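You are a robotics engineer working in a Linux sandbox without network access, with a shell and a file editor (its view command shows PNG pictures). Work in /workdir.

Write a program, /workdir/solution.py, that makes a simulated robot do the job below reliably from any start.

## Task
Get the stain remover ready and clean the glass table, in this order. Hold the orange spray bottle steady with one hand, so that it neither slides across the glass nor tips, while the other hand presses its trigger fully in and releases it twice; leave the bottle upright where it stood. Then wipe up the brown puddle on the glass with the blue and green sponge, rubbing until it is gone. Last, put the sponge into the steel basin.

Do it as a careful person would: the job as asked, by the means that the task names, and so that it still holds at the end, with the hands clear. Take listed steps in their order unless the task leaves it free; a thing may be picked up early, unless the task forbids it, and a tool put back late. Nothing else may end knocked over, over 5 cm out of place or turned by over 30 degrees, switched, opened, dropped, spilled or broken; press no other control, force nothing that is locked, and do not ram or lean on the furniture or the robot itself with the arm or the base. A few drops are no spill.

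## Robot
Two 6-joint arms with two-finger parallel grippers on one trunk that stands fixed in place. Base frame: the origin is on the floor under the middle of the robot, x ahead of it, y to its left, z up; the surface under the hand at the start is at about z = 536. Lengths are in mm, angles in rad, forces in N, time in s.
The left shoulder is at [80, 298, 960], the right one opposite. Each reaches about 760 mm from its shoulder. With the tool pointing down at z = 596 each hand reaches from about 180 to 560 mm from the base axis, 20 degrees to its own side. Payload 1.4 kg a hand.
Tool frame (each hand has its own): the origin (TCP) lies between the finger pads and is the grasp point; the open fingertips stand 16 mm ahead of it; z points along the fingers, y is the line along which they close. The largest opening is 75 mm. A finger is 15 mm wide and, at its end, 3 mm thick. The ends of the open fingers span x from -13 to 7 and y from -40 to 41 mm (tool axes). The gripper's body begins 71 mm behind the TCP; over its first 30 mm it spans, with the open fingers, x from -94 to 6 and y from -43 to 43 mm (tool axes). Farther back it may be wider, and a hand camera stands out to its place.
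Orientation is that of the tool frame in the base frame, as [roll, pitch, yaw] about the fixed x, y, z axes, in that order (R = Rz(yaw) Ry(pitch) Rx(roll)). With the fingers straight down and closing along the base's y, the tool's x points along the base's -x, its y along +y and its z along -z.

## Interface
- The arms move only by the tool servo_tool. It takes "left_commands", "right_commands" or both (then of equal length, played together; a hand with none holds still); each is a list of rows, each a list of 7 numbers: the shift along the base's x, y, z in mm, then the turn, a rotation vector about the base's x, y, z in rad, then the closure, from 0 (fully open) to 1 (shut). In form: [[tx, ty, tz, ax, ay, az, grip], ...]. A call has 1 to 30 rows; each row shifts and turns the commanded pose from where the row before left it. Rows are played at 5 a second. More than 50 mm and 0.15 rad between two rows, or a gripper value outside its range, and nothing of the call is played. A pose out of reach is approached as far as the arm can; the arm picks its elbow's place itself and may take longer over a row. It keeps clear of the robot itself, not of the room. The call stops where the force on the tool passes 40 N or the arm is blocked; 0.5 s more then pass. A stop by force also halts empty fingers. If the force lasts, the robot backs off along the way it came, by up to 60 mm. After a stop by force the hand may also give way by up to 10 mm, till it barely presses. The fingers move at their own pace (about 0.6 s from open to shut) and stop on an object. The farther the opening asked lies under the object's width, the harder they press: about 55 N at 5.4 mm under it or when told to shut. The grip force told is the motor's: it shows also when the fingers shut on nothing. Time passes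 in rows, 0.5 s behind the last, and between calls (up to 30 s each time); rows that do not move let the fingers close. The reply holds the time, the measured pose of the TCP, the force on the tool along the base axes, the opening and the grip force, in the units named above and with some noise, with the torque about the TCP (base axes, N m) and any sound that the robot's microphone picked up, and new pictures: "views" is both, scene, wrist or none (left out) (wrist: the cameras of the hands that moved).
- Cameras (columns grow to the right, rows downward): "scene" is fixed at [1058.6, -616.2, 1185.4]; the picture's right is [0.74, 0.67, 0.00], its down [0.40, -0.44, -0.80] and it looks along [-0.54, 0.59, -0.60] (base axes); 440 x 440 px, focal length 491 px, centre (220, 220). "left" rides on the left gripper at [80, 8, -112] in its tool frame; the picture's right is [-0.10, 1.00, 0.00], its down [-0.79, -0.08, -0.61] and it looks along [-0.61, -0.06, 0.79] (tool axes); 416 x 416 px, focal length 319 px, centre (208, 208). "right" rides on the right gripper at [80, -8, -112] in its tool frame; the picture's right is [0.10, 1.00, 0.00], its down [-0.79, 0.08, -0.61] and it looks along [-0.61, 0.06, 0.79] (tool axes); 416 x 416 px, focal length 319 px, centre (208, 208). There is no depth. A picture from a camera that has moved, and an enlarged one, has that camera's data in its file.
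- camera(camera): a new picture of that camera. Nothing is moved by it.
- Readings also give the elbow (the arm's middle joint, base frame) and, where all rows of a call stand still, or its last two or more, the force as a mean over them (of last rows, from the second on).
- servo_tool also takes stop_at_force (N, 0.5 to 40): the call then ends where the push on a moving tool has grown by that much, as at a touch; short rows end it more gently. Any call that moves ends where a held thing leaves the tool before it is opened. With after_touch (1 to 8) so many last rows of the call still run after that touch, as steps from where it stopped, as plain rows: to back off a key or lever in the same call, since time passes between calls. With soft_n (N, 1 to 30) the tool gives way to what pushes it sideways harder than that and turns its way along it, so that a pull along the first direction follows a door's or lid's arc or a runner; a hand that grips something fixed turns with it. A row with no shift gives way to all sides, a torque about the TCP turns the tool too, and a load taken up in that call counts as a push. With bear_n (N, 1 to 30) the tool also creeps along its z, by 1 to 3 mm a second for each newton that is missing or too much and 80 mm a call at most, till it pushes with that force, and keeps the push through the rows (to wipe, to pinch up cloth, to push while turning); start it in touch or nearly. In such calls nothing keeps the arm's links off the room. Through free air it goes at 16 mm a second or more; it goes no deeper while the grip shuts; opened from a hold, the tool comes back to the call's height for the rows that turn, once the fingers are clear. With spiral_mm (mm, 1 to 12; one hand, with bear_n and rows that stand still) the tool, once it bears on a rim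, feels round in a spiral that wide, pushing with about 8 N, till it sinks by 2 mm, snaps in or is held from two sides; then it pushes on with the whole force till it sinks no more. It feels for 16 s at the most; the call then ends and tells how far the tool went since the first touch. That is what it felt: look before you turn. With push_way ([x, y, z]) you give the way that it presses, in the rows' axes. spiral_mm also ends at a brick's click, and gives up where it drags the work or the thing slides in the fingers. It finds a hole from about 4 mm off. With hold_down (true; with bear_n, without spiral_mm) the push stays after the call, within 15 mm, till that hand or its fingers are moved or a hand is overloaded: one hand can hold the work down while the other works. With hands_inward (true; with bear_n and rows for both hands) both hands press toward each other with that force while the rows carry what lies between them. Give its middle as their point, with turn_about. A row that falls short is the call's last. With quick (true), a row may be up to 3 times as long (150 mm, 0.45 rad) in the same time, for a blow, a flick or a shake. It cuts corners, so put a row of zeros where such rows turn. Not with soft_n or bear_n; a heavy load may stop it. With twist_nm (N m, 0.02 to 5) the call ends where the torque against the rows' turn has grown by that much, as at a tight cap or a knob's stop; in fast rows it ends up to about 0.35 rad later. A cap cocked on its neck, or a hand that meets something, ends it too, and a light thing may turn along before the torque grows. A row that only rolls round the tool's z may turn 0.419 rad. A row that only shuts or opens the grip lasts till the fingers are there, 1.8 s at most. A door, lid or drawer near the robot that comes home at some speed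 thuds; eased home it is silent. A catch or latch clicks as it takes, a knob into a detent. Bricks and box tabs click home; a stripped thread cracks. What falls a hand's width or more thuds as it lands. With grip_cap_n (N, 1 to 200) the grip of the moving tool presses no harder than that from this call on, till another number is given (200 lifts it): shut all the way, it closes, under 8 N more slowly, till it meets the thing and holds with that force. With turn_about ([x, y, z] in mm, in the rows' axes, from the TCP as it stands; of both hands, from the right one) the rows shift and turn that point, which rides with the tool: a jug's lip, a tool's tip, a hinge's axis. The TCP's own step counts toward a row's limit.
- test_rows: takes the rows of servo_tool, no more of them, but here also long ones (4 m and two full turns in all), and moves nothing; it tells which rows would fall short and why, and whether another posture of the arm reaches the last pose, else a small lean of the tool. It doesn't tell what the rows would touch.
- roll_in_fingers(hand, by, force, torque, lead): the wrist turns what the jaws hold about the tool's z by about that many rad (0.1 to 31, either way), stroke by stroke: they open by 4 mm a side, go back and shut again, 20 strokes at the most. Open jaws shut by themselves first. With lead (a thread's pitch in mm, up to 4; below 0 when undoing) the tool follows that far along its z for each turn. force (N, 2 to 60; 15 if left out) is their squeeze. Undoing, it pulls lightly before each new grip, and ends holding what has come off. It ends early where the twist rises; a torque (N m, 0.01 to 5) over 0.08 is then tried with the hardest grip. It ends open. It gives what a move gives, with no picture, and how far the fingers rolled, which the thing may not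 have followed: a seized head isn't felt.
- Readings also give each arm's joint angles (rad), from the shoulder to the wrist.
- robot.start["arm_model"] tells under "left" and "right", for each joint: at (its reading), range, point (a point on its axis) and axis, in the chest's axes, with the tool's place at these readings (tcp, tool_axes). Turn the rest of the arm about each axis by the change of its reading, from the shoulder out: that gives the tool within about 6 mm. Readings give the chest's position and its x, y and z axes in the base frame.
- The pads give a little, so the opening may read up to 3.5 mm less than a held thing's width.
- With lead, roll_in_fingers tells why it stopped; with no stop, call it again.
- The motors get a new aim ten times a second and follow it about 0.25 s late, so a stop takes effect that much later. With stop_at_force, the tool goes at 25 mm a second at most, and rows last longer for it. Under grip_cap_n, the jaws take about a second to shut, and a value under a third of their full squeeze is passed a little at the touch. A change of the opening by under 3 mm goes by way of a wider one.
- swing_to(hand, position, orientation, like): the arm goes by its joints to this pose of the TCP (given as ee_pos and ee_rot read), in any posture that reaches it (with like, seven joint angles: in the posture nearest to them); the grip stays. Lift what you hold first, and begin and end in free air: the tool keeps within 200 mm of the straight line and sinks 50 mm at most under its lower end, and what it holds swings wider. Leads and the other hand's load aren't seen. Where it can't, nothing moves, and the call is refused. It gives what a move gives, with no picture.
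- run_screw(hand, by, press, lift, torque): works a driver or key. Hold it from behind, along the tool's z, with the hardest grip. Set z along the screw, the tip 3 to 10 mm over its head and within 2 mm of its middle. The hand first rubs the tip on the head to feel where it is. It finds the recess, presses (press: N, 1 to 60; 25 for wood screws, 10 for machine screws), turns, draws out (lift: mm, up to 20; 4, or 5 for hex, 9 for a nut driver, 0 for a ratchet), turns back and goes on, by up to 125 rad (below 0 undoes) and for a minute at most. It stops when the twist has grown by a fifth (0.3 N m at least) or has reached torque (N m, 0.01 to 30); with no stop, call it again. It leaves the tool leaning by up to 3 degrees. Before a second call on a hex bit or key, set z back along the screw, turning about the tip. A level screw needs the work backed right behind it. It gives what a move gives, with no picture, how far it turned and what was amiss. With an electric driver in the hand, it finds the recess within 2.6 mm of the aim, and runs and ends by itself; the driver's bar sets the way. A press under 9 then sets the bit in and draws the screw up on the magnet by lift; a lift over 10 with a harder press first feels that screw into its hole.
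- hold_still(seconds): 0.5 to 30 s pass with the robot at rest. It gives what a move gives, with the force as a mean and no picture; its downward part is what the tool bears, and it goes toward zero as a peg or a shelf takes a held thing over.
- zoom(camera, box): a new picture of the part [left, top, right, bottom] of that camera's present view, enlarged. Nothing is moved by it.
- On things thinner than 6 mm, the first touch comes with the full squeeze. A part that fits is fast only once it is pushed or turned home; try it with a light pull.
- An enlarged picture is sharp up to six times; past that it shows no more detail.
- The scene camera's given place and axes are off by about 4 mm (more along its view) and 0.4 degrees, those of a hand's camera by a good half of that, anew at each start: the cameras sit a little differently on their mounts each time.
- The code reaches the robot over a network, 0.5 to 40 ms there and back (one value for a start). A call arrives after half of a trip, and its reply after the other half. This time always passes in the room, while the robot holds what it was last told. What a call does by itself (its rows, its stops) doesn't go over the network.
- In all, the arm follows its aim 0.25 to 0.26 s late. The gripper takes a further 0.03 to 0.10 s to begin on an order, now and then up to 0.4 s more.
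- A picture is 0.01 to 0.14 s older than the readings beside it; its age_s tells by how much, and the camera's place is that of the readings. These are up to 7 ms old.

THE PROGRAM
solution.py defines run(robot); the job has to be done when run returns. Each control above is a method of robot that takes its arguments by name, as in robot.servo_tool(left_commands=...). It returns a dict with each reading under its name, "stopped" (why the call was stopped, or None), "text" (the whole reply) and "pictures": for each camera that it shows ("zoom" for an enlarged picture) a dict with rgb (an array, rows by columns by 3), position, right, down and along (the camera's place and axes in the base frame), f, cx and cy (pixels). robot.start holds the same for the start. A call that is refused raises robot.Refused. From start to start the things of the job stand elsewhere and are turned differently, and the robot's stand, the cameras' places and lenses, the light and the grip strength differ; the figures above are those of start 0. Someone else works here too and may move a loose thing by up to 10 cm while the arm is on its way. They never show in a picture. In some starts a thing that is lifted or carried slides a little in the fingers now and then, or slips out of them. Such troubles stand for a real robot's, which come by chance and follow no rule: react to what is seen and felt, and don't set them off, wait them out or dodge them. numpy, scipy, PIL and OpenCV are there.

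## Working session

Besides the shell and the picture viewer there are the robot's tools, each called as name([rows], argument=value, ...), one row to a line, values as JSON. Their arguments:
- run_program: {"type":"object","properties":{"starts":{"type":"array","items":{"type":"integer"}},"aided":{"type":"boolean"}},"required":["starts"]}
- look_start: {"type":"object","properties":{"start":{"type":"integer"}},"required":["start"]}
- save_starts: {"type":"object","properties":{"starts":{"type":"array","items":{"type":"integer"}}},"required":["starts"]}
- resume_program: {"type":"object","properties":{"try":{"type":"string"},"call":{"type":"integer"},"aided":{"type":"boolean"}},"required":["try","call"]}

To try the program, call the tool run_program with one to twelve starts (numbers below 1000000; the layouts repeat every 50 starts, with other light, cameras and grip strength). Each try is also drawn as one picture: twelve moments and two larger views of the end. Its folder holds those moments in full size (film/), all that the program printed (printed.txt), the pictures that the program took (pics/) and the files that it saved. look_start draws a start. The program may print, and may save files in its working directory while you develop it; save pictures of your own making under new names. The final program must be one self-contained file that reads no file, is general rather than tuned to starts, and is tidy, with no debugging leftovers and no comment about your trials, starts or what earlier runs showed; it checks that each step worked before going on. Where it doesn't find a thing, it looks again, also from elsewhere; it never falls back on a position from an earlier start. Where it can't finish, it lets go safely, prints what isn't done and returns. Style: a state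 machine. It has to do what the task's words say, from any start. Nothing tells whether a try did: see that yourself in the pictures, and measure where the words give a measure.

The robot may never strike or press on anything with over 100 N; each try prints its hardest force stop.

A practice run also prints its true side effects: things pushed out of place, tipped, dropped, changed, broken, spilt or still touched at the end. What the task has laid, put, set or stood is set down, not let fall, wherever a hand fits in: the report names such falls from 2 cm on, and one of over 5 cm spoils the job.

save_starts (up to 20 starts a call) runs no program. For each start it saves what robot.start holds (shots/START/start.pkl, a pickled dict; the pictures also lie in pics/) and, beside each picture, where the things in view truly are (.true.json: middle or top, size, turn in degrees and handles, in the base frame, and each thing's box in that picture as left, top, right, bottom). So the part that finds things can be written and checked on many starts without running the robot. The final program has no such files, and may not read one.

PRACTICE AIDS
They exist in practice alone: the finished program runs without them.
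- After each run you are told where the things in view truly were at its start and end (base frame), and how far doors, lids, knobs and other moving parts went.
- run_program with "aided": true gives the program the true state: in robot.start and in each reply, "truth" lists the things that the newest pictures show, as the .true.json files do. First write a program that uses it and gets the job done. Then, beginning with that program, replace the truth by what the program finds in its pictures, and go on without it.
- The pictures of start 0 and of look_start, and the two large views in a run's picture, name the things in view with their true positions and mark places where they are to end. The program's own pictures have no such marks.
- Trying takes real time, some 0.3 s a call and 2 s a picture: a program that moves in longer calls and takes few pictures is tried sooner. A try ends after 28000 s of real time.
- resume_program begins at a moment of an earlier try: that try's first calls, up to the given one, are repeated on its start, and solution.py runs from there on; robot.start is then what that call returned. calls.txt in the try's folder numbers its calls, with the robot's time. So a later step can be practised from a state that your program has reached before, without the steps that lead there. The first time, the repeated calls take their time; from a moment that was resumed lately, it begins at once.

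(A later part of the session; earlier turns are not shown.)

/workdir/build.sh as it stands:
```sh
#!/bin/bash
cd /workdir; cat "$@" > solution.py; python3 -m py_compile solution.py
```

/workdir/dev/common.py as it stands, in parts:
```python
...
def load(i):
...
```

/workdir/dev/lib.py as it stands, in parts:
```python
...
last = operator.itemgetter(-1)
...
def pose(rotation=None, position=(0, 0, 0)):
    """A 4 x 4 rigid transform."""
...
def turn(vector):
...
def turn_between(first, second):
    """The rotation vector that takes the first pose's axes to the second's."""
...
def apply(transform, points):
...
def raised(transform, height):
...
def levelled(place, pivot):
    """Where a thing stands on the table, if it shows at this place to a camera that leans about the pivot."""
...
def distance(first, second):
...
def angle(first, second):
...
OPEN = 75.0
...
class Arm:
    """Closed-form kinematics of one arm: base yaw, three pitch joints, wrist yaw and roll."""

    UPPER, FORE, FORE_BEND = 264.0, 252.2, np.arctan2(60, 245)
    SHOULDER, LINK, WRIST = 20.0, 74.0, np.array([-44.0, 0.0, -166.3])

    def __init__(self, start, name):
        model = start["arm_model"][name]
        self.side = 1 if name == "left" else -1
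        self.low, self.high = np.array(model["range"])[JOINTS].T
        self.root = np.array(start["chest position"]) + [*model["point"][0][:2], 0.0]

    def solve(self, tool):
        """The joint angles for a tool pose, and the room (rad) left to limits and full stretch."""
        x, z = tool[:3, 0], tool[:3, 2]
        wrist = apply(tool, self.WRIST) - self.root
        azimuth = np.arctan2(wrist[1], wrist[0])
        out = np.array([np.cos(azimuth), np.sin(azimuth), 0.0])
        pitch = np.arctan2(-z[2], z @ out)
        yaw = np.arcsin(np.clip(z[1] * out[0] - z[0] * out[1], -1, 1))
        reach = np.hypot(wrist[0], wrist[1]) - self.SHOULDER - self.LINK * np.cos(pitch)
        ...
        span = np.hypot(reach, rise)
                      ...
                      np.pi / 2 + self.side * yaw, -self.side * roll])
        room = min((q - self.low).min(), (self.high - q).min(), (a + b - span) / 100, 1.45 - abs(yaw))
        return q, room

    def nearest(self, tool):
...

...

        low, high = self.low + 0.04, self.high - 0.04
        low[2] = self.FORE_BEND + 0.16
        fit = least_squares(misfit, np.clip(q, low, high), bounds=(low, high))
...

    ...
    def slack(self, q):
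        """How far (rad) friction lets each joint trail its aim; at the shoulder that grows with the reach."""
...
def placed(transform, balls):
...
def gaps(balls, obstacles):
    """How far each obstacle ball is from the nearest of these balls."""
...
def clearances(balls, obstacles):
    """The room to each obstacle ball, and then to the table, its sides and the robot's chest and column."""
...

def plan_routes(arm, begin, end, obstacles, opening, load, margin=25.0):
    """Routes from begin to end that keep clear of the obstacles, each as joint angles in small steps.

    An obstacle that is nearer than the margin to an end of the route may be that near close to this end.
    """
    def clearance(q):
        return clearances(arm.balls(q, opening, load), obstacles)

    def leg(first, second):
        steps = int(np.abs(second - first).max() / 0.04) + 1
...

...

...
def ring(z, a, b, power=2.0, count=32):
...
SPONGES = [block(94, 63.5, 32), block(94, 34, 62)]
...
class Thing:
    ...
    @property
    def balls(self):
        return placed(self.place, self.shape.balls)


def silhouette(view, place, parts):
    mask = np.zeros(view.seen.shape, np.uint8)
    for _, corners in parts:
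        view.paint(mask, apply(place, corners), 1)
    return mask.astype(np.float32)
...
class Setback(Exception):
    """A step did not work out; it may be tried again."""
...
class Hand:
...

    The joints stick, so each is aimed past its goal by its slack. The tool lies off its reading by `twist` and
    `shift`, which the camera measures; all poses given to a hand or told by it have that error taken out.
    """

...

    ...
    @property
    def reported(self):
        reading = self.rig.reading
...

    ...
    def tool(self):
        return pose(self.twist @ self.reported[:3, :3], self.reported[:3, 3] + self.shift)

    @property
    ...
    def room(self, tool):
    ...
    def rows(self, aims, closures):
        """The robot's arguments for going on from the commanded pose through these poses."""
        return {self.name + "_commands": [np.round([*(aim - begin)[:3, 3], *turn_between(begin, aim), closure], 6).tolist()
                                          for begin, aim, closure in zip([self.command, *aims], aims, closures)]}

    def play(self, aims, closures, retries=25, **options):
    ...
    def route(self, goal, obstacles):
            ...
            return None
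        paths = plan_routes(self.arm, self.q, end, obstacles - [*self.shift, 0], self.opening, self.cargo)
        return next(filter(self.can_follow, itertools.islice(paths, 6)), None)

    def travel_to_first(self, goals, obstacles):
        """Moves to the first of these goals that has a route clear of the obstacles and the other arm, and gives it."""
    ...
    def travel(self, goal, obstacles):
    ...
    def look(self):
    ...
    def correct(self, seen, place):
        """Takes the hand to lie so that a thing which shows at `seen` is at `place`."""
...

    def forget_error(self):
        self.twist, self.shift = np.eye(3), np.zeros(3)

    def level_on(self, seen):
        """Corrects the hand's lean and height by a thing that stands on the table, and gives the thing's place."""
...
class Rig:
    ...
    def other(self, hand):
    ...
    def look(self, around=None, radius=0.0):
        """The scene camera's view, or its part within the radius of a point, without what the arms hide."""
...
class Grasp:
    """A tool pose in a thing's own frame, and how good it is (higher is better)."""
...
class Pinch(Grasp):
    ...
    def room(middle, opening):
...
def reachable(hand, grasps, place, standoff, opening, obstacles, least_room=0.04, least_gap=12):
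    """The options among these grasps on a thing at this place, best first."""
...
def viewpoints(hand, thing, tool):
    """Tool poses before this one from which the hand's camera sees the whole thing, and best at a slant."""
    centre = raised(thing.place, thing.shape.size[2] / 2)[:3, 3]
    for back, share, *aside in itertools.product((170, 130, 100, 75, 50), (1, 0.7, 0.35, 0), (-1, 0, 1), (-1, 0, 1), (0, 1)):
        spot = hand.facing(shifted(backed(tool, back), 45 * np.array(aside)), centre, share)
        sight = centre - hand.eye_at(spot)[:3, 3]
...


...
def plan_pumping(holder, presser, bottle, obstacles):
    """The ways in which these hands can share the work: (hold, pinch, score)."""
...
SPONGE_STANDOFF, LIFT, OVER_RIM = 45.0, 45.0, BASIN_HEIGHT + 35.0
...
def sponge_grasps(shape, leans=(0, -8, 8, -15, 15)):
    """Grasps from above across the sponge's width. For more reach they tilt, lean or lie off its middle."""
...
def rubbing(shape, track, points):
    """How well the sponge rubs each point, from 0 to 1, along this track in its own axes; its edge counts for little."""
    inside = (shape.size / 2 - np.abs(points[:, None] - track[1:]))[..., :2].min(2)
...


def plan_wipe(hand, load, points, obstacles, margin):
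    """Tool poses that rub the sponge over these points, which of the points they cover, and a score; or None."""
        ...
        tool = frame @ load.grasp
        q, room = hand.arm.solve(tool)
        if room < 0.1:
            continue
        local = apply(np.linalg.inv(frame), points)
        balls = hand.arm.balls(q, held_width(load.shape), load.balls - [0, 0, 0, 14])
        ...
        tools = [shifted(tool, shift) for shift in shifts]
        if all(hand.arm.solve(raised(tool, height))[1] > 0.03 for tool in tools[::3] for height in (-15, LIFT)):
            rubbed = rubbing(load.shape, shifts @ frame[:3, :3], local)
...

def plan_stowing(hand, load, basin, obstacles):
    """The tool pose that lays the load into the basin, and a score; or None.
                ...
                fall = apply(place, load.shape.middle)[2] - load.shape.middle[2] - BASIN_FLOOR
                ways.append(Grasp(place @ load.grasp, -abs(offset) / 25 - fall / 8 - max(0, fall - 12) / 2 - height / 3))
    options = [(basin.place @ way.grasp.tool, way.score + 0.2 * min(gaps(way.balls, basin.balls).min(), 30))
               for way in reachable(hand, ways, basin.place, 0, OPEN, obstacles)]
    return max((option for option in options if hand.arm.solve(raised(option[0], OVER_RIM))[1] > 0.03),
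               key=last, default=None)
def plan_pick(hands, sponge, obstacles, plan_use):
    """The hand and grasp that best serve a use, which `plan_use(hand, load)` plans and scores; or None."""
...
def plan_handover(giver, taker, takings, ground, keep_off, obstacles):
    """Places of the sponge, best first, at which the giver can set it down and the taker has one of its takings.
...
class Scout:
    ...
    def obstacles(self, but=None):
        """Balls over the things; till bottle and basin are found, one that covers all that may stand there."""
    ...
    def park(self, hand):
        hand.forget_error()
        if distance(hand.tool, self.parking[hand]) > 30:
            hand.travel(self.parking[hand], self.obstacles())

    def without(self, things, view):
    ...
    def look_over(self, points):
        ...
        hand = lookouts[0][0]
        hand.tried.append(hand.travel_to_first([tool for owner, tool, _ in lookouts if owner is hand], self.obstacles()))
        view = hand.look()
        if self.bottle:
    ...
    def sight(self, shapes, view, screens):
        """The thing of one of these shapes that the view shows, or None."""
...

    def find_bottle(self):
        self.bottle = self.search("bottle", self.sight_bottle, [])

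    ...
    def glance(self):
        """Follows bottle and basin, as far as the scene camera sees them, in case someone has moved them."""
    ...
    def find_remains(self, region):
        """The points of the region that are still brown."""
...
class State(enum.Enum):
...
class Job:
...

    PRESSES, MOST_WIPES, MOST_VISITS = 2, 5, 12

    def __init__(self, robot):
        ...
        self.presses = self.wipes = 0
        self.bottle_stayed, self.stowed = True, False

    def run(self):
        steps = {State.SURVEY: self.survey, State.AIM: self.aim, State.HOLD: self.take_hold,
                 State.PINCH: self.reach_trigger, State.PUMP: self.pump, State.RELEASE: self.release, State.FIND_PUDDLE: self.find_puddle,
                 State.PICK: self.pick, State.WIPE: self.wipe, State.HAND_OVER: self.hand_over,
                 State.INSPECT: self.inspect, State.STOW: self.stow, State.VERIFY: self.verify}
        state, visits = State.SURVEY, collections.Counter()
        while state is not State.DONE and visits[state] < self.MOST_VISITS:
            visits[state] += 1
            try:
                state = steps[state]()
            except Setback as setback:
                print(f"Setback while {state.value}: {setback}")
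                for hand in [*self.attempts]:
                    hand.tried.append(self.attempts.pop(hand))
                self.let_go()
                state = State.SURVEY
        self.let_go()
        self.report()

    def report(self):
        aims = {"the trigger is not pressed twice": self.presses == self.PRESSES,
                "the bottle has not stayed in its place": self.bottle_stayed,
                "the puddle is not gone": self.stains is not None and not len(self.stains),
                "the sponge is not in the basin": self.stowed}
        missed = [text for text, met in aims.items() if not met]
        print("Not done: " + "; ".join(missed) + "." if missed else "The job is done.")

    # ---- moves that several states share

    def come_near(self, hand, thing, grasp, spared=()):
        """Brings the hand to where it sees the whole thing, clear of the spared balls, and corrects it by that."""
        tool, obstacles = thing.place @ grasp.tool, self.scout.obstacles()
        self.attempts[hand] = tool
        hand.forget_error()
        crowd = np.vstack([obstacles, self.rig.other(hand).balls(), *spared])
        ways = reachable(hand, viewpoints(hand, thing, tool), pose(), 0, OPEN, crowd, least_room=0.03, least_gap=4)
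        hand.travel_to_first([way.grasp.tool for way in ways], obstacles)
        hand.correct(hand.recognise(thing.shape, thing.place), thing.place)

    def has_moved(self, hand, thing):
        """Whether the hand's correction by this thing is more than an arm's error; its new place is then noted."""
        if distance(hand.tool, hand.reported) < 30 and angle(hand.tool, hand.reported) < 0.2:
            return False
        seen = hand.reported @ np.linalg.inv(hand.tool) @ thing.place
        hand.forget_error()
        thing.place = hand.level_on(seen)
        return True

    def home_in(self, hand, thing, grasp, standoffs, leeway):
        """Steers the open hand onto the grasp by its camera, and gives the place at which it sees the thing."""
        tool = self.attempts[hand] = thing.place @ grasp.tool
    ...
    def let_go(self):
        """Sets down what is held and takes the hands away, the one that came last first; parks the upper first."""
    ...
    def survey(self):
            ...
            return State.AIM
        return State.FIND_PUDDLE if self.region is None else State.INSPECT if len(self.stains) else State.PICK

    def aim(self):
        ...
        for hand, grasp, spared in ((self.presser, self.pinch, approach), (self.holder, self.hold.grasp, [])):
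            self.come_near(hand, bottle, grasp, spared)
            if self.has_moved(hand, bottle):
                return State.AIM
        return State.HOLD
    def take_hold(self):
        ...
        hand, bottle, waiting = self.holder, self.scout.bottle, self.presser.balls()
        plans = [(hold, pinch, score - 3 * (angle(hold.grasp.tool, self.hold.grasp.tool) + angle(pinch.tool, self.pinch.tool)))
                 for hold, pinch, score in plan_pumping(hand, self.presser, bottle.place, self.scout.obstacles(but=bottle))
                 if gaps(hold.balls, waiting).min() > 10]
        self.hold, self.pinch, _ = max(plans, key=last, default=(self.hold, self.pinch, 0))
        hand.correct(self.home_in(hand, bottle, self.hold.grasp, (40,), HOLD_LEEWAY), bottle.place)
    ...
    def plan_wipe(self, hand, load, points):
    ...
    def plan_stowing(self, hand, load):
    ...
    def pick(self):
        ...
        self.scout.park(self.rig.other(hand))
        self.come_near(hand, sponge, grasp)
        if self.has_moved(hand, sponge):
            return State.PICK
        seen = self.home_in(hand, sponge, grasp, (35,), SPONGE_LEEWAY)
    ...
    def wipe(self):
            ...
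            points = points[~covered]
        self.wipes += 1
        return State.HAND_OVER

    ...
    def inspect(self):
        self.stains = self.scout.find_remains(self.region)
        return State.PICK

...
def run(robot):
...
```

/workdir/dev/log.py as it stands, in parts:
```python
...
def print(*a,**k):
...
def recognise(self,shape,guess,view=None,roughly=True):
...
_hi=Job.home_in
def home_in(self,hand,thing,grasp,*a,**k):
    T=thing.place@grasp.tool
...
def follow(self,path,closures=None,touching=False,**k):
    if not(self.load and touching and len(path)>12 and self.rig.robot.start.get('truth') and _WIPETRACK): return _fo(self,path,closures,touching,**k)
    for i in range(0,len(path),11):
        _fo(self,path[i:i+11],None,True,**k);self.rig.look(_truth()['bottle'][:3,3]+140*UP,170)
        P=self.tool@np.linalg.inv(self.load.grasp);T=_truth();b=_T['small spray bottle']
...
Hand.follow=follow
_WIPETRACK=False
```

```bash
cd /workdir; rm -rf /tmp/src_041; cp -r src /tmp/src_041; python3 - <<'E'
import re
def sub(f,a,b,n=1):
    s=open('src/'+f).read(); assert s.count(a)>=1,(f,a); assert n==0 or s.count(a)==n,(f,a,s.count(a)); open('src/'+f,'w').write(s.replace(a,b))
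# arm
sub('20_arm.py','''    SHOULDER, LINK, WRIST = 20.0, 74.0, np.array([-44.0, 0.0, -166.3])
''','''    SHOULDER, LINK, WRIST = 20.0, 74.0, np.array([-44.0, 0.0, -166.3])
    STEADY_SPAN = UPPER + FORE - 3
''')
sub('20_arm.py','''and the room (rad) left to limits and full stretch."""''','''and the room (rad) left to the limits and to a stretched, unsteady arm."""''')
sub('20_arm.py','(a + b - span) / 100','(self.STEADY_SPAN - span) / 100')
sub('20_arm.py','self.FORE_BEND + 0.16','self.FORE_BEND + 0.3')
sub('20_arm.py','''def plan_routes(arm, begin, end, obstacles, opening, load, margin=25.0):
    """Routes from begin to end that keep clear of the obstacles, each as joint angles in small steps.

    An obstacle that is nearer than the margin to an end of the route may be that near close to this end.
    """
    def clearance(q):
        return clearances(arm.balls(q, opening, load), obstacles)

''','''def plan_routes(arm, begin, end, clearance, margin=25.0):
    """Routes from begin to end, each as joint angles in small steps, along which `clearance(q)` keeps the margin.

    An obstacle that is nearer than the margin to an end of the route may be that near close to this end.
    """
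''')
# motion
sub('50_motion.py','''    The joints stick, so each is aimed past its goal by its slack. The tool lies off its reading by `twist` and
    `shift`, which the camera measures; all poses given to a hand or told by it have that error taken out.
''','''    The joints stick, so each is aimed past its goal by its slack. The tool lies off its reading by `twist` and
    `shift`, as the camera last measured them; all poses given to a hand or told by it have that error taken out.
''')
sub('50_motion.py','''        return pose(self.twist @ self.reported[:3, :3], self.reported[:3, 3] + self.shift)
''','''        return self.truly(self.reported)
''')
sub('50_motion.py','''    def balls(self):
        return self.arm.balls(self.arm.solve(self.tool)[0], self.opening, self.cargo)

''','''    def balls(self, q=None):
        """Balls over the arm as it truly lies when it reads these joint angles, or its present ones."""
        tool = self.tool if q is None else self.truly(self.arm.tool(q))
        return self.arm.balls(self.arm.solve(tool)[0], self.opening, self.cargo)

    def truly(self, read):
        return pose(self.twist @ read[:3, :3], read[:3, 3] + self.shift)

''')
sub('50_motion.py','''        return {self.name + "_commands": [np.round([*(aim - begin)[:3, 3], *turn_between(begin, aim), closure], 6).tolist()
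                                          for begin, aim, closure in zip([self.command, *aims], aims, closures)]}
''','''        rows = [[*(aim - begin)[:3, 3], *turn_between(begin, aim), closure]
                for begin, aim, closure in zip([self.command, *aims], aims, closures)]
        return {self.name + "_commands": np.round(rows, 6).tolist()}
''')
sub('50_motion.py','''plan_routes(self.arm, self.q, end, obstacles - [*self.shift, 0], self.opening, self.cargo)''','''plan_routes(self.arm, self.q, end, lambda q: clearances(self.balls(q), obstacles))''')
sub('50_motion.py','''    def forget_error(self):
        self.twist, self.shift = np.eye(3), np.zeros(3)

''','')
# sponge
sub('62_sponge.py','''        q, room = hand.arm.solve(tool)
        if room < 0.1:
            continue
        local = apply''','''        if hand.room(tool) < 0.1:
            continue
        q, local = hand.arm.solve(tool)[0], apply''')
sub('62_sponge.py','hand.arm.solve(raised(tool, height))[1] > 0.03','hand.room(raised(tool, height)) > 0.03')
sub('62_sponge.py','hand.arm.solve(raised(option[0], OVER_RIM))[1] > 0.03','hand.room(raised(option[0], OVER_RIM)) > 0.03')
sub('62_sponge.py','''    """How well the sponge rubs each point, from 0 to 1, along this track in its own axes; its edge counts for little."""''','''    """How well the sponge rubs each point along this track in its own axes, from 0 to 1; its edge counts little."""''')
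sub('62_sponge.py','''                ways.append(Grasp(place @ load.grasp, -abs(offset) / 25 - fall / 8 - max(0, fall - 12) / 2 - height / 3))
''','''                merit = -abs(offset) / 25 - fall / 8 - max(0, fall - 12) / 2 - height / 3
                ways.append(Grasp(place @ load.grasp, merit))
''')
sub('60_grasps.py','''    for back, share, *aside in itertools.product((170, 130, 100, 75, 50), (1, 0.7, 0.35, 0), (-1, 0, 1), (-1, 0, 1), (0, 1)):
''','''    asides = itertools.product((-1, 0, 1), (-1, 0, 1), (0, 1))
    for back, share, aside in itertools.product((170, 130, 100, 75, 50), (1, 0.7, 0.35, 0), asides):
''')
# scout
sub('65_scout.py','''        hand.forget_error()
        if distance(hand.tool, self.parking[hand]) > 30:
            hand.travel(self.parking[hand], self.obstacles())
''','''        if distance(hand.reported, self.parking[hand]) > 30:
            hand.travel(hand.truly(self.parking[hand]), self.obstacles())
''')
sub('65_scout.py','''            q, room = hand.arm.solve(tool)
            if room > 0.1 and not any(distance(tool, old) < 100 for old in hand.tried[-2:]):
                balls = np.vstack([hand.arm.balls(q), self.rig.other(hand).balls()])
''','''            if hand.room(tool) > 0.1 and not any(distance(tool, old) < 100 for old in hand.tried[-2:]):
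                balls = np.vstack([hand.arm.balls(hand.arm.solve(tool)[0]), self.rig.other(hand).balls()])
''')
sub('65_scout.py','''        hand.tried.append(hand.travel_to_first([tool for owner, tool, _ in lookouts if owner is hand], self.obstacles()))
''','''        tools = [tool for owner, tool, _ in lookouts if owner is hand]
        hand.tried.append(hand.travel_to_first(tools, self.obstacles()))
''')
E
grep -n "forget_error\|has_moved" src/* dev/*.py | grep -v lib.py
```

```text
src/70_job.py:67:        hand.forget_error()
src/70_job.py:73:    def has_moved(self, hand, thing):
src/70_job.py:78:        hand.forget_error()
src/70_job.py:159:            if self.has_moved(hand, bottle):
src/70_job.py:257:        if self.has_moved(hand, sponge):
```

```bash
cd /workdir; cat > /tmp/ed.py <<'E'
def sub(f,a,b,n=1):
    s=open('/workdir/src/'+f).read(); assert s.count(a)>=1,(f,a); assert n==0 or s.count(a)==n,(f,a,s.count(a)); open('/workdir/src/'+f,'w').write(s.replace(a,b))
def between(f,a,b,new):
    s=open('/workdir/src/'+f).read(); i=s.index(a); j=s.index(b,i); open('/workdir/src/'+f,'w').write(s[:i]+new+s[j:])
E
PYTHONPATH=/tmp python3 - <<'E'
from ed import *
sub('30_vision.py','''        return placed(self.place, self.shape.balls)

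''','''        return placed(self.place, self.shape.balls)

    def offset(self, place):
        """How far the thing would stand out from where it is, if it stood at this place."""
        return cdist(apply(place, self.shape.balls[:, :3]), self.balls[:, :3]).min(1).max()

''')
sub('65_scout.py','''    def find_bottle(self):
''','''    def sight_again(self, thing):
        screens = [] if thing is self.bottle else [self.bottle]
        return self.sight([thing.shape], self.without(screens, self.rig.look()), screens)

    def find_bottle(self):
''')
J='70_job.py'
sub(J,'PRESSES, MOST_WIPES, MOST_VISITS = 2, 5, 12','PRESSES, MOST_WIPES, MOST_VISITS, MOST_SETBACKS = 2, 5, 20, 5')
sub(J,'self.bottle_stayed, self.stowed = True, False','self.bottle_stayed, self.rubbed, self.stowed = True, False, False')
between(J,'    def run(self):','    def report','''    def run(self):
        steps = {State.SURVEY: self.survey, State.AIM: self.aim, State.HOLD: self.take_hold,
                 State.PINCH: self.reach_trigger, State.PUMP: self.pump, State.RELEASE: self.release,
                 State.FIND_PUDDLE: self.find_puddle, State.PICK: self.pick, State.WIPE: self.wipe,
                 State.HAND_OVER: self.hand_over, State.INSPECT: self.inspect, State.STOW: self.stow,
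                 State.VERIFY: self.verify}
        state, visits, setbacks = State.SURVEY, collections.Counter(), collections.Counter()
        while state is not State.DONE and visits[state] < self.MOST_VISITS and setbacks[state] < self.MOST_SETBACKS:
            visits[state] += 1
            try:
                state = steps[state]()
            except Setback as setback:
                print(f"Setback while {state.value}: {setback}")
                setbacks[state] += 1
                self.recover()
                state = State.SURVEY
        self.let_go()
        self.report()

    def recover(self):
        """Notes the grasps that were tried, so that others come first next time, and takes the hands away."""
        for hand in [*self.attempts]:
            hand.tried.append(self.attempts.pop(hand))
        with contextlib.suppress(Setback):
            self.scout.glance()
        self.let_go()

''')
between(J,'    def come_near','    def home_in','''    def come_near(self, hand, thing, grasp, spared=()):
        """Brings the hand to where it sees the whole thing, clear of the spared balls, and corrects it by that.

        Tells whether the thing has kept its place; if the scene camera shows it elsewhere, that place is noted.
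        """
        tool, obstacles = thing.place @ grasp.tool, self.scout.obstacles()
        self.attempts[hand] = tool
        crowd = np.vstack([obstacles, self.rig.other(hand).balls(), *spared])
        ways = reachable(hand, viewpoints(hand, thing, tool), pose(), 0, OPEN, crowd, least_room=0.03, least_gap=4)
        hand.travel_to_first([way.grasp.tool for way in ways], obstacles)
        sighted = self.scout.sight_again(thing)
        if sighted and thing.offset(sighted.place) > 15:
            thing.place = sighted.place
            return False
        seen = hand.recognise(thing.shape, thing.place)
        if not sighted and thing.offset(levelled(seen, hand.tool[:3, 3])) > 35 + 5 * len(hand.tried):
            raise Setback("the thing has been moved")
        hand.correct(seen, thing.place)
        return True

''')
sub(J,'State.INSPECT if len(self.stains) else State.PICK','State.INSPECT if self.rubbed else State.PICK')
sub(J,'''            self.come_near(hand, bottle, grasp, spared)
            if self.has_moved(hand, bottle):
''','''            if not self.come_near(hand, bottle, grasp, spared):
''')
sub(J,'''        self.come_near(hand, sponge, grasp)
        if self.has_moved(hand, sponge):
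''','''        if not self.come_near(hand, sponge, grasp) or hand.room(sponge.place @ grasp.tool) < 0.03:
''')
sub(J,'''        plans = [(hold, pinch, score - 3 * (angle(hold.grasp.tool, self.hold.grasp.tool) + angle(pinch.tool, self.pinch.tool)))
                 for hold, pinch, score in plan_pumping(hand, self.presser, bottle.place, self.scout.obstacles(but=bottle))
                 if gaps(hold.balls, waiting).min() > 10]
''','''        plans = plan_pumping(hand, self.presser, bottle.place, self.scout.obstacles(but=bottle))
        plans = [(hold, pinch, score - 3 * angle(hold.grasp.tool, self.hold.grasp.tool) -
                  3 * angle(pinch.tool, self.pinch.tool))
                 for hold, pinch, score in plans if gaps(hold.balls, waiting).min() > 10]
''')
sub(J,'''        self.wipes += 1
''','''        self.wipes, self.rubbed = self.wipes + 1, True
''')
sub(J,'''        self.stains = self.scout.find_remains(self.region)
''','''        self.stains, self.rubbed = self.scout.find_remains(self.region), False
''')
E
./build.sh src/[0-9]* dev/log.py; cd dev; cat ../src/[0-9]* > lib.py; awk 'length>120{print FILENAME": "FNR}' ../src/*; cat tplan.py | head -60; cat common.py
```

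```text
from common import *
import sys
P=pickle.load(open('puddles.pkl','rb'));base=P[1][0]-P[1][0].mean(0)
for i in eval(sys.argv[1]):
    rig,T=load(i);t=time.time()
    pts=P[i][0] if i in P and len(P[i][0])>1400 else base+{6:(372,125,536),10:(375,125,536),12:(375,125,536),16:(372,125,536),17:(405,90,536),26:(368,122,536)}[i]
    obs=np.vstack([T['bottle'].balls,T['basin'].balls]);row=f"{i:2d} d{np.linalg.norm(pts.mean(0)-T['bottle'].place[:3,3]):4.0f} sp{T['sponge'].place[:2,3]}"
    pl=plan_pick(rig.hands,T['sponge'],obs,lambda h,l:plan_wipe(h,l,pts[::4],obs,15))
    if not pl: print(row,'NO PICK',bool(plan_pick(rig.hands,T['sponge'],obs,lambda h,l:[0])));continue
    h,g,s=pl;w=plan_wipe(h,g.load,pts,obs,15);tl=lambda g:(*g.kind,round(np.degrees(np.arcsin(g.tool[2,1]))))
    row+=f" {h.name} tilt,lean{tl(g)} s{s:.0f} cov{w[1].mean():.3f} n{len(w[0])} t{time.time()-t:.0f}"
    tk=rig.other(h);h.load=g.load
    takings=list(sponge_grasps(SPONGES[0],[0]));tt=[k for k in takings if plan_stowing(tk,k.load,T['basin'],obs)]
    row+=f" | basin{T['basin'].place[:2,3]} takings {len(tt)} t{time.time()-t:.0f}"
    ground=np.vstack([pts,apply(T['basin'].place,ring(0,60,60)),T['bottle'].place[:3,3],T['sponge'].place[:3,3]])
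    H=plan_handover(h,tk,tt or takings,ground,pts,obs)
    if H:
        row+=f" ho {len(H)} {H[0][:2,3]} {np.degrees(heading(H[0])):.0f} off{np.linalg.norm(pts-H[0][:3,3],axis=1).min():.0f} t{time.time()-t:.0f}"
        pl=plan_pick(rig.hands,Thing(SPONGES[0],H[0]),obs,lambda h,l:plan_stowing(h,l,T['basin'],obs))
        if pl:
            st=plan_stowing(pl[0],pl[1].load,T['basin'],obs);S=st[0]@np.linalg.inv(pl[1].load.grasp)
            row+=f" {pl[0].name}{tl(pl[1])} off{np.linalg.norm((S-T['basin'].place)[:2,3]):.0f} gap{gaps(pl[0].arm.balls(pl[0].arm.solve(st[0])[0]),T['basin'].balls).min():.0f} h{st[0][2,3]-536:.0f} c{apply(S,(0,0,16))[2]-555:.0f} tip{np.degrees(np.arccos(min(S[2,2],1))):.0f} t{time.time()-t:.0f}"
    print(row,flush=True)
from lib import *
from u import *
import pickle,json,time
np.set_printoptions(suppress=True,precision=0,linewidth=200)
class Rb: pass
def fakezoom(p,pt,half):
    v=View(p);c=v.project(pt);r=half*v.focal/v.depth(pt);k=220/r
    M=np.array([[k,0,220-k*(c[0]-.5)-.5],[0,k,220-k*(c[1]-.5)-.5]]);q=dict(p);q['rgb']=cv2.warpAffine(p['rgb'],M,(440,440),flags=cv2.INTER_CUBIC)
    q['f']=p['f']*k;q['cx']=220+k*(p['cx']-c[0]);q['cy']=220+k*(p['cy']-c[1]);return q
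def truth_things(T):
    T={t['name']:t for t in T};o={}
    if 'small spray bottle' in T:
        b=T['small spray bottle'];B=standing(*b['centre'][:2],np.radians(b['yaw']+180));o['bottle']=Thing(BOTTLE,shifted(B,-8.3*B[:3,0]))
    if 'sponge' in T:
        k=np.array(T['sponge']['corners']);e=max((k[1]-k[0],k[2]-k[1]),key=lambda e:np.linalg.norm(e[:2]));o['sponge']=Thing(SPONGES[0],standing(*T['sponge']['centre'][:2],np.arctan2(e[1],e[0])))
    if 'steel basin' in T: o['basin']=Thing(BASIN,standing(*T['steel basin']['centre'][:2],0))
    return o
def load(i):
    s=pickle.load(open(f'/workdir/shots/{i}/start.pkl','rb'));rb=Rb();rb.start=s;rig=Rig(rb)
    T=[]
    for c in('left','right','scene'): T+=json.load(open(f'/workdir/shots/{i}/pics/000_{c}.true.json'))['things']
    return rig,truth_things(T)
def pic(path):
    j=json.load(open(path[:-4]+'.json'));j['rgb']=np.array(Image.open(path).convert('RGB'));return j
def draw(rgb,v,shape,places):
    im=gam(np.asarray(rgb),.75).copy()
    for P,c in zip(places,((0,255,255),(255,0,255),(255,255,0))):
        for u in v.project(apply(P,outline(shape,v,P,3)[0])): cv2.circle(im,tuple(np.floor(u).astype(int).tolist()),0,c,-1)
    return im
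```

```bash
cd /workdir/dev; cat > tall.py <<'E'
from common import *
import sys
P=pickle.load(open('puddles.pkl','rb'));base=P[1][0]-P[1][0].mean(0)
for i in eval(sys.argv[1]):
  rig,T=load(i)
  if len(T)<3: print(i,'missing');continue
  for k in range(int(sys.argv[2])):
    rng=np.random.default_rng(100*i+k);t=time.time()
    for h in rig.hands:
        h.twist=turn(np.radians(rng.normal(0,1,3)*(2.5,4,1.5)) *(k>0));h.shift=rng.normal(0,1,3)*(9,11,7)*(k>0);h.load=None
    obs=np.vstack([T['basin'].balls,T['sponge'].balls]);B=T['bottle'].place
    plans=[(a,b,*p) for a,b in itertools.permutations(rig.hands) for p in plan_pumping(a,b,B,obs)]
    row=f"{i:2d}/{k} plans{len(plans):5d}"
    if plans:
        a,b,hold,pinch,s=max(plans,key=last);row+=f" {a.name[0]} s{s:5.1f} room{a.room(B@hold.grasp.tool):.2f},{b.room(B@pinch.tool):.2f}"
    pts=P[i][0] if i in P and len(P[i][0])>1400 else base+(372,122,536)
    obs=np.vstack([T['bottle'].balls,T['basin'].balls])
    pl=plan_pick(rig.hands,T['sponge'],obs,lambda h,l:plan_wipe(h,l,pts[::4],obs,24))
    if not pl: print(row,'NO PICK',bool(plan_pick(rig.hands,T['sponge'],obs,lambda h,l:[0])),flush=True);continue
    h,g,s=pl;w=plan_wipe(h,g.load,pts,obs,24)
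    row+=f" | {h.name[0]} room{h.room(T['sponge'].place@g.tool):.2f} cov{w[1].mean():.2f}"
    tk=rig.other(h);h.load=g.load
    takings=list(sponge_grasps(SPONGES[0],[0]));tt=[replace(k,merit=k.merit+last(p)) for k in takings if (p:=plan_stowing(tk,k.load,T['basin'],obs))]
    ground=np.vstack([pts,apply(T['basin'].place,ring(0,60,60)),T['bottle'].place[:3,3],T['sponge'].place[:3,3]])
    H=plan_handover(h,tk,tt or takings,ground,pts,obs);row+=f" | tk{len(tt)} ho{len(H)}"
    if H:
        pl=plan_pick(rig.hands,Thing(SPONGES[0],H[0]),obs,lambda h,l:plan_stowing(h,l,T['basin'],obs))
        if pl:
            st=plan_stowing(pl[0],pl[1].load,T['basin'],obs);S=st[0]@np.linalg.inv(pl[1].load.grasp)
            row+=f" {H[0][:2,3]} rooms{h.room(H[0]@g.load.grasp):.2f},{pl[0].room(H[0]@pl[1].tool):.2f},{pl[0].room(st[0]):.2f} fall{apply(S,(0,0,16))[2]-555:.0f}"
        else: row+=' NO STOW'
    print(row,f't{time.time()-t:.0f}',flush=True)
E
(OMP_NUM_THREADS=1 python3 tall.py "range(0,30,2)" 3 > /tmp/all0.txt 2>&1 &) ; (OMP_NUM_THREADS=1 python3 tall.py "range(1,30,2)" 3 > /tmp/all1.txt 2>&1 &)
```

```text
(no output)
```

run_program(starts=[21,22,14,9], aided=true)

```text
start 21: the program ran to its end; ended at 226 s after 152 calls; force stops 0; side effects: none; picture: runs/042_start21/film.png
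truly, at the start (base frame, mm): small spray bottle middle [410.0, -121.0, 648.0], turned 152.0 degrees; small spray bottle trigger middle [437.0, -135.0, 716.0], turned to -0.0 degrees (shut 0.0, open 20.0); sponge middle [626.0, 228.0, 552.0]; steel basin middle [676.0, -208.0, 575.0], turned 2.0 degrees
truly, at the end (base frame, mm): small spray bottle middle [406.0, -117.0, 648.0], turned 153.0 degrees; small spray bottle trigger middle [433.0, -131.0, 716.0], turned to -0.0 degrees (shut 0.0, open 20.0); sponge middle [648.0, -229.0, 558.0]; steel basin middle [676.0, -208.0, 575.0], turned 2.0 degrees
truly, parts that move: small spray bottle trigger turns from 0 (shut) to 20 (open) degrees: -0 at the start, -0 to 20 on the way, -0 at the end
The job is done.

start 22: the program ran to its end; ended at 255 s after 152 calls; force stops 0; side effects: none; picture: runs/042_start22/film.png
truly, at the start (base frame, mm): small spray bottle middle [562.0, 96.0, 648.0], turned 57.0 degrees; small spray bottle trigger middle [545.0, 71.0, 716.0], turned to -0.0 degrees (shut 0.0, open 20.0); sponge middle [455.0, 252.0, 552.0]; steel basin middle [535.0, -279.0, 575.0], turned 144.0 degrees
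truly, at the end (base frame, mm): small spray bottle middle [564.0, 100.0, 648.0], turned 67.0 degrees; small spray bottle trigger middle [552.0, 72.0, 716.0], turned to -0.0 degrees (shut 0.0, open 20.0); sponge middle [527.0, -270.0, 556.0]; steel basin middle [535.0, -279.0, 575.0], turned 144.0 degrees
truly, parts that move: small spray bottle trigger turns from 0 (shut) to 20 (open) degrees: -0 at the start, -0 to 20 on the way, -0 at the end
The job is done.

start 14: the program ran to its end; ended at 250 s after 157 calls; force stops 0; side effects: none; picture: runs/042_start14/film.png
truly, at the start (base frame, mm): small spray bottle middle [626.0, -24.0, 648.0], turned -75.0 degrees; small spray bottle trigger middle [618.0, 5.0, 716.0], turned to -0.0 degrees (shut 0.0, open 20.0); sponge middle [619.0, 267.0, 552.0]; steel basin middle [535.0, -338.0, 575.0], turned 114.0 degrees
truly, at the end (base frame, mm): small spray bottle middle [628.0, -24.0, 648.0], turned -75.0 degrees; small spray bottle trigger middle [620.0, 6.0, 716.0], turned to -0.0 degrees (shut 0.0, open 20.0); sponge middle [530.0, -326.0, 556.0]; steel basin middle [535.0, -338.0, 575.0], turned 114.0 degrees
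truly, parts that move: small spray bottle trigger turns from 0 (shut) to 20 (open) degrees: -0 at the start, -0 to 20 on the way, -0 at the end
The job is done.

start 9: the program ran to its end; ended at 239 s after 149 calls; force stops 0; side effects: none; picture: runs/042_start9/film.png
truly, at the start (base frame, mm): small spray bottle middle [597.0, 39.0, 648.0], turned 55.0 degrees; small spray bottle trigger middle [579.0, 14.0, 716.0], turned to -0.0 degrees (shut 0.0, open 20.0); sponge middle [482.0, 255.0, 552.0]; steel basin middle [467.0, -302.0, 575.0], turned -13.0 degrees
truly, at the end (base frame, mm): small spray bottle middle [595.0, 40.0, 648.0], turned 55.0 degrees; small spray bottle trigger middle [577.0, 15.0, 716.0], turned to -0.0 degrees (shut 0.0, open 20.0); sponge middle [472.0, -301.0, 556.0]; steel basin middle [467.0, -302.0, 575.0], turned -13.0 degrees
truly, parts that move: small spray bottle trigger turns from 0 (shut) to 20 (open) degrees: -0 at the start, -0 to 20 on the way, -0 at the end
The job is done.
```

```bash
cd /workdir; grep -vE "see |fit |rim " runs/042_start22/log.txt | cut -c1-220; sed -i 's/^_WIPETRACK=False/_WIPETRACK=True/; s/for i in range(0,len(path),11):/for i in range(0,len(path),4):/; s/path\[i:i+11\]/path[i:i+4]/' dev/log.py; ./build.sh src/[0-9]* dev/log.py; cat /tmp/all?.txt
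```

```text
[0] t=0 survey
    bottle [562.3 100.1] err[-4.2 -2.9] 0d basin [ 528. -286.] err[-7. -7.] 0d sponge [449.7 247.9] err[-5.3 -4.1] 0d B[562.0, 96.0, 648.0] 57.0 0
[10] t=4 aim
[20] t=34 take_hold
     home left [  7.5   0.  214. ] z [-0.5, -0.0, -0.87]  room0.02 gap62
     miss [-1.5 -0.4 -0.4] [-0.2 -0.7  0. ]
    bottle [562.3 100.1] err[-4.2 -2.9] 0d basin [ 528. -286.] err[-7. -7.] 0d sponge [449.7 247.9] err[-5.3 -4.1] 0d B[562.0, 96.0, 648.0] 57.0 0 holder left 23.7 51.3
[31] t=49 reach_trigger
     home right [ 12.2  -2.  148. ] z [-0.35, 0.92, -0.14] (-1,  8, 21,-10) m 7.0 room0.27 gap15
     miss [ 0.4 -0.5 -0.1] [ 0.2 -0.5 -0.2]
    B[562.0, 96.0, 648.0] 57.0 0
[43] t=57 pump
     trigger 47.7 40.2 61.2 49.4 20.0 [562.0, 96.0, 649.0]
     trigger 74.8 0.1 61.2 49.4 -0.0 [564.0, 99.0, 648.0]
    B[564.0, 99.0, 648.0] 57.0 0
[51] t=64 pump
     trigger 49.6 41.0 61.2 49.4 20.0 [564.0, 100.0, 649.0]
     trigger 75.2 0.1 61.2 49.4 -0.0 [565.0, 102.0, 648.0]
    B[565.0, 102.0, 648.0] 57.0 0
[56] t=69 release
    bottle [562.3 100.1] err[-7.2 -8.9] 0d basin [ 528. -286.] err[-7. -7.] 0d sponge [449.7 247.9] err[-5.3 -4.1] 0d B[565.0, 102.0, 648.0] 57.0 0
[67] t=88 find_puddle
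    stains 6652 [369.1 114.7 536. ]
[69] t=88 pick
     home left [-4.  0. 21.] z [0.0, 0.0, -1.0]  room0.62 gap500
     miss [0.3 0.4 0. ] [-0.1  0.4  0.1]
    left 38.5 9.3 shift[-4.2 -3.2 -1.6] twist[-0.6 -2.3  0.7]
[87] t=116 wipe
     wipe plan 1663 covered 1.0 rows 88
    B[564.0, 100.0, 648.0] 67.0 0 left 38.5 8.9 shift[-4.2 -3.2 -1.6] twist[-0.6 -2.3  0.7]
[98] t=145 hand_over
     held sponge: believed [375.5 -35.2 595.7] true [382.0, -26.0, 591.0]
     set down at [375. -35. 552.] tip 0 gap 109
    bottle [565.2 106.3] err[-2.1 -1.3] -10d basin [ 528. -284.] err[-7. -5.] 0d sponge [376.2 -29.8] err[-3.8 -4.8] 0d
[110] t=194 inspect
     lookout for 143 points
    stains 0 
[116] t=201 pick
     home right [-4.  0. 21.] z [0.0, 0.0, -1.0]  room0.56 gap267
     miss [ 0.  -1.  -1.4] [0.3 0.2 0.2]
    right 38.8 8.6 shift[  3.  -16.7  -4.2] twist[-0.2  1.9  2.1]
[133] t=234 stow
     held sponge: believed [ 520.2 -286.5  676.9] true [518.0, -272.0, 674.0]
     set down at [ 523.9 -284.1  566.4] tip 15 gap 34
    bottle [565.2 106.3] err[-2.1 -1.3] -10d basin [ 530. -286.] err[-5. -7.] 0d sponge [ 528. -284.] err[  1. -14.] -1d
[148] t=254 verify
    bottle [562.7 104.6] err[-4.5 -3.1] 0d basin [ 528. -284.] err[-7. -5.] 0d sponge [ 528. -284.] err[  1. -14.] -1d B[564.0, 100.0, 648.0] 67.0 0
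The job is done.
 0/0 plans  356 r s -7.2 room0.30,0.25 | l room0.23 cov1.00 | tk24 ho98 [450.  40.] rooms0.37,0.52,0.06 fall15 t31
 0/1 plans  362 r s -7.9 room0.26,0.20 | l room0.25 cov1.00 | tk26 ho95 [450.  40.] rooms0.34,0.58,0.11 fall15 t27
 0/2 plans  294 r s -8.7 room0.31,0.10 | l room0.58 cov1.00 | tk26 ho109 [450.  40.] rooms0.37,0.54,0.09 fall15 t80
 2/0 plans  390 r s -9.9 room0.43,0.10 | l room0.46 cov1.00 | tk42 ho356 [425. -10.] rooms0.70,0.31,0.30 fall4 t98
 2/1 plans  331 r s-11.4 room0.32,0.08 | l room0.28 cov1.00 | tk42 ho349 [425. -10.] rooms0.66,0.39,0.32 fall11 t66
 2/2 plans  281 r s-10.6 room0.34,0.06 | l room0.32 cov1.00 | tk42 ho340 [400. -10.] rooms0.69,0.47,0.30 fall4 t50
 4/0 plans 4249 r s -4.3 room0.35,0.31 | l room0.35 cov1.00 | tk42 ho359 [375. -10.] rooms0.32,0.38,0.72 fall11 t152
 4/1 plans 5422 r s -3.3 room0.57,0.29 | l room0.32 cov1.00 | tk42 ho356 [375. -10.] rooms0.36,0.56,0.74 fall11 t92
 4/2 plans 3756 r s -4.6 room0.41,0.28 | l room0.60 cov1.00 | tk42 ho390 [375. -10.] rooms0.64,0.42,0.73 fall11 t73
 6/0 plans 4098 r s -6.5 room0.12,0.22 | l room0.28 cov1.00 | tk18 ho282 [425.  15.] rooms0.66,0.63,0.04 fall21 t27
 6/1 plans 3797 r s -7.1 room0.08,0.21 | l room0.36 cov1.00 | tk12 ho263 [425.  15.] rooms0.72,0.47,0.08 fall33 t24
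 6/2 plans 4819 r s -6.6 room0.08,0.25 | l room0.34 cov1.00 | tk6 ho257 [425.  15.] rooms0.68,0.57,0.09 fall38 t18
 8/0 plans 2463 r s -4.9 room0.52,0.29 | l room0.82 cov1.00 | tk42 ho445 [400. -35.] rooms0.32,0.36,0.74 fall11 t47
 1/0 plans 2146 r s -8.6 room0.31,0.29 | l room0.39 cov1.00 | tk42 ho92 [450. 140.] rooms0.73,0.21,0.83 fall8 t52
 1/1 plans 1937 r s -8.4 room0.40,0.35 | l room0.25 cov1.00 | tk42 ho77 [ 375. -110.] rooms0.51,0.28,0.75 fall4 t139
 1/2 plans 1941 r s -8.8 room0.75,0.32 | l room0.60 cov1.00 | tk42 ho92 [450. 115.] rooms0.73,0.54,0.86 fall11 t79
 3/0 plans 4831 r s -2.9 room0.74,0.31 | l room0.31 cov1.00 | tk42 ho195 [350.  40.] rooms0.80,0.52,0.62 fall4 t80
 3/1 plans 3949 l s -4.3 room1.06,0.32 | l room0.26 cov1.00 | tk42 ho171 [350.  40.] rooms0.84,0.43,0.49 fall4 t134
 3/2 plans 5332 r s -4.4 room0.48,0.33 | l room0.40 cov1.00 | tk42 ho179 [350.  40.] rooms0.75,0.41,0.74 fall4 t64
 5/0 plans 4808 r s -8.0 room0.18,0.20 | l room0.48 cov1.00 | tk34 ho99 [425.  65.] rooms0.49,0.34,0.09 fall11 t64
 5/1 plans 4652 r s -8.1 room0.21,0.20 | l room0.45 cov1.00 | tk36 ho101 [425.  65.] rooms0.70,0.30,0.29 fall8 t39
 5/2 plans 1268 l s -7.3 room0.49,0.18 | l room0.45 cov1.00 | tk28 ho83 [425.  65.] rooms0.47,0.43,0.11 fall11 t29
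 7/0 plans 3138 r s -7.7 room0.50,0.14 | l room0.33 cov1.00 | tk38 ho278 [400.  15.] rooms0.62,0.68,0.30 fall11 t34
 7/1 plans 4414 r s -7.0 room0.63,0.04 | l room0.46 cov1.00 | tk38 ho266 [425.  15.] rooms0.61,0.34,0.32 fall11 t32
 7/2 plans 6319 r s -7.1 room0.67,0.18 | l room0.40 cov1.00 | tk42 ho262 [425.  15.] rooms0.53,0.48,0.46 fall8 t32
```

run_program(starts=[22], aided=true)

```text
start 22: the program ran to its end; ended at 256 s after 199 calls; force stops 0; side effects: none; picture: runs/043_start22/film.png
truly, at the start (base frame, mm): small spray bottle middle [562.0, 96.0, 648.0], turned 57.0 degrees; small spray bottle trigger middle [545.0, 71.0, 716.0], turned to -0.0 degrees (shut 0.0, open 20.0); sponge middle [455.0, 252.0, 552.0]; steel basin middle [535.0, -279.0, 575.0], turned 144.0 degrees
truly, at the end (base frame, mm): small spray bottle middle [568.0, 100.0, 648.0], turned 61.0 degrees; small spray bottle trigger middle [553.0, 73.0, 716.0], turned to -0.0 degrees (shut 0.0, open 20.0); sponge middle [525.0, -268.0, 556.0]; steel basin middle [535.0, -279.0, 575.0], turned 144.0 degrees
truly, parts that move: small spray bottle trigger turns from 0 (shut) to 20 (open) degrees: -0 at the start, -0 to 20 on the way, -0 at the end
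The job is done.
```

```bash
cd /workdir; grep -E "wipe" runs/043_start22/log.txt | cut -c1-200; ls runs/043_start22/pics | grep png | tr '\n' ' '
```

```text
[92] t=113 wipe
     wipe plan 1664 covered 1.0 rows 88
       wipe err base[ 1.7  4.9 -0.6] own[-1.   5.1 -0.4] yaw-3 dist 165 [101] handgap 102#26 B[568.0, 101.0, 648.0] 57.0 F[0.0, -4.2, 0.6]
       wipe err base[2.3 4.3 0.6] own[-0.2  4.8  0.8] yaw-3 dist 147 [103] handgap 84#26 B[568.0, 101.0, 648.0] 57.0 F[-2.2, -3.8, 4.9]
       wipe err base[2.3 3.8 0.8] own[0.1 4.4 1. ] yaw-2 dist 141 [105] handgap 78#26 B[568.0, 101.0, 648.0] 57.0 F[-4.0, -2.5, 6.7]
       wipe err base[ 4.2  9.5 -0. ] own[-1.1 10.3 -0.4] yaw1 dist 144 [107] handgap 83#26 B[568.0, 101.0, 648.0] 57.0 F[0.7, 3.4, 3.7]
       wipe err base[ 4.6  9.8 -0.3] own[-0.9 10.8 -0.8] yaw1 dist 154 [109] handgap 99#26 B[568.0, 101.0, 648.0] 57.0 F[0.8, 3.9, 6.9]
       wipe err base[ 2.5  8.  -0.5] own[-1.8  8.1 -0.9] yaw1 dist 160 [111] handgap 98#26 B[568.0, 101.0, 648.0] 57.0 F[-0.2, 0.7, 2.9]
       wipe err base[1.6 4.1 0.1] own[-0.7  4.3  0.3] yaw-3 dist 145 [113] handgap 74#26 B[568.0, 101.0, 648.0] 57.0 F[-1.9, -2.7, 3.0]
       wipe err base[1.8 3.6 1.1] own[-0.3  3.9  1.3] yaw-3 dist 126 [115] handgap 59#26 B[568.0, 101.0, 648.0] 57.0 F[-6.9, -2.1, 7.7]
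       wipe err base[ 2.5  7.5 -0.2] own[-1.6  7.8 -0.2] yaw-2 dist 122 [117] handgap 58#26 B[568.0, 101.0, 648.0] 57.0 F[2.4, 0.1, 1.7]
       wipe err base[ 4.   9.5 -0.3] own[-1.2 10.2 -0.7] yaw1 dist 126 [119] handgap 67#26 B[568.0, 101.0, 648.0] 57.0 F[1.4, 2.7, 4.0]
       wipe err base[ 5.3 10.1 -0.1] own[-0.4 11.4 -0.7] yaw1 dist 141 [121] handgap 93#26 B[568.0, 101.0, 648.0] 57.0 F[-1.2, 5.4, 7.5]
       wipe err base[ 0.6  5.4 -1.6] own[-2.2  5.  -1.6] yaw-3 dist 133 [123] handgap 69#26 B[568.0, 101.0, 648.0] 57.0 F[0.8, -4.1, -0.2]
       wipe err base[ 2.   4.5 -0.1] own[-0.6  4.9  0. ] yaw-3 dist 106 [125] handgap 41#26 B[568.0, 101.0, 648.0] 57.0 F[-2.7, -2.0, 5.8]
       wipe err base[1.8 4.1 0. ] own[-0.5  4.5  0.2] yaw-3 dist 96 [127] handgap 32#26 B[568.0, 101.0, 648.0] 57.0 F[-4.9, -1.2, 6.8]
       wipe err base[ 4.4  9.9 -0.1] own[-1.1 10.8 -0.6] yaw1 dist 98 [129] handgap 37#26 B[568.0, 101.0, 648.0] 57.0 F[2.1, 3.2, 3.1]
       wipe err base[ 4.5 10.3 -0.2] own[-1.2 11.2 -0.8] yaw2 dist 109 [131] handgap 59#26 B[568.0, 101.0, 648.0] 57.0 F[2.3, 2.3, 4.9]
       wipe err base[ 3.1  9.5 -1.4] own[-2.   9.7 -1.9] yaw1 dist 116 [133] handgap 63#26 B[568.0, 101.0, 648.0] 57.0 F[-0.9, 0.9, 2.4]
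       wipe err base[ 1.2  5.1 -0.9] own[-1.5  5.  -0.7] yaw-3 dist 101 [135] handgap 35#26 B[568.0, 101.0, 648.0] 57.0 F[-2.7, -1.8, 2.3]
       wipe err base[ 0.9  5.  -0.6] own[-1.7  4.8 -0.4] yaw-3 dist 89 [137] handgap 27#26 B[568.0, 101.0, 648.0] 57.0 F[2.9, -4.0, -0.9]
       wipe err base[ 2.5  6.6 -0.4] own[-1.2  7.  -0.2] yaw-2 dist 88 [139] handgap 25#26 B[568.0, 101.0, 648.0] 57.0 F[1.2, 0.0, 3.2]
       wipe err base[ 4.  10.5 -0.7] own[-1.8 11.1 -1.1] yaw1 dist 90 [141] handgap 31#26 B[568.0, 100.0, 648.0] 61.0 F[-4.6, 5.9, 9.3]
       wipe err base[ 5.4 10.8 -0.9] own[-0.6 12.  -1.4] yaw1 dist 105 [143] handgap 62#26 B[568.0, 100.0, 648.0] 61.0 F[-2.1, 5.4, 7.3]
000_left.png 000_right.png 000_scene.png 005_scene.png 006_zoom.png 007_scene.png 008_zoom.png 009_scene.png 010_zoom.png 014_scene.png 015_zoom.png 016_right.png 020_scene.png 021_zoom.png 022_left.png 025_left.png 031_left.png 038_left.png 042_right.png 046_right.png 048_right.png 052_right.png 054_right.png 058_scene.png 060_scene.png 061_right.png 065_right.png 069_scene.png 071_scene.png 079_left.png 086_scene.png 087_zoom.png 091_scene.png 092_zoom.png 093_zoom.png 094_left.png 097_left.png 099_left.png 102_left.png 106_scene.png 107_zoom.png 108_zoom.png 115_zoom.png 117_zoom.png 119_zoom.png 122_zoom.png 124_zoom.png 126_zoom.png 128_zoom.png 130_zoom.png 133_zoom.png 135_zoom.png 137_zoom.png 139_zoom.png 141_zoom.png 143_zoom.png 146_zoom.png 148_zoom.png 150_zoom.png 152_zoom.png 154_zoom.png 156_zoom.png 159_zoom.png 161_zoom.png 166_left.png 175_scene.png 176_zoom.png 177_zoom.png 180_left.png 186_scene.png 187_zoom.png 188_right.png 191_right.png 193_right.png 198_right.png 205_scene.png 206_zoom.png 207_zoom.png 208_zoom.png 209_zoom.png 210_right.png 219_scene.png 220_zoom.png 221_zoom.png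 222_zoom.png 
```

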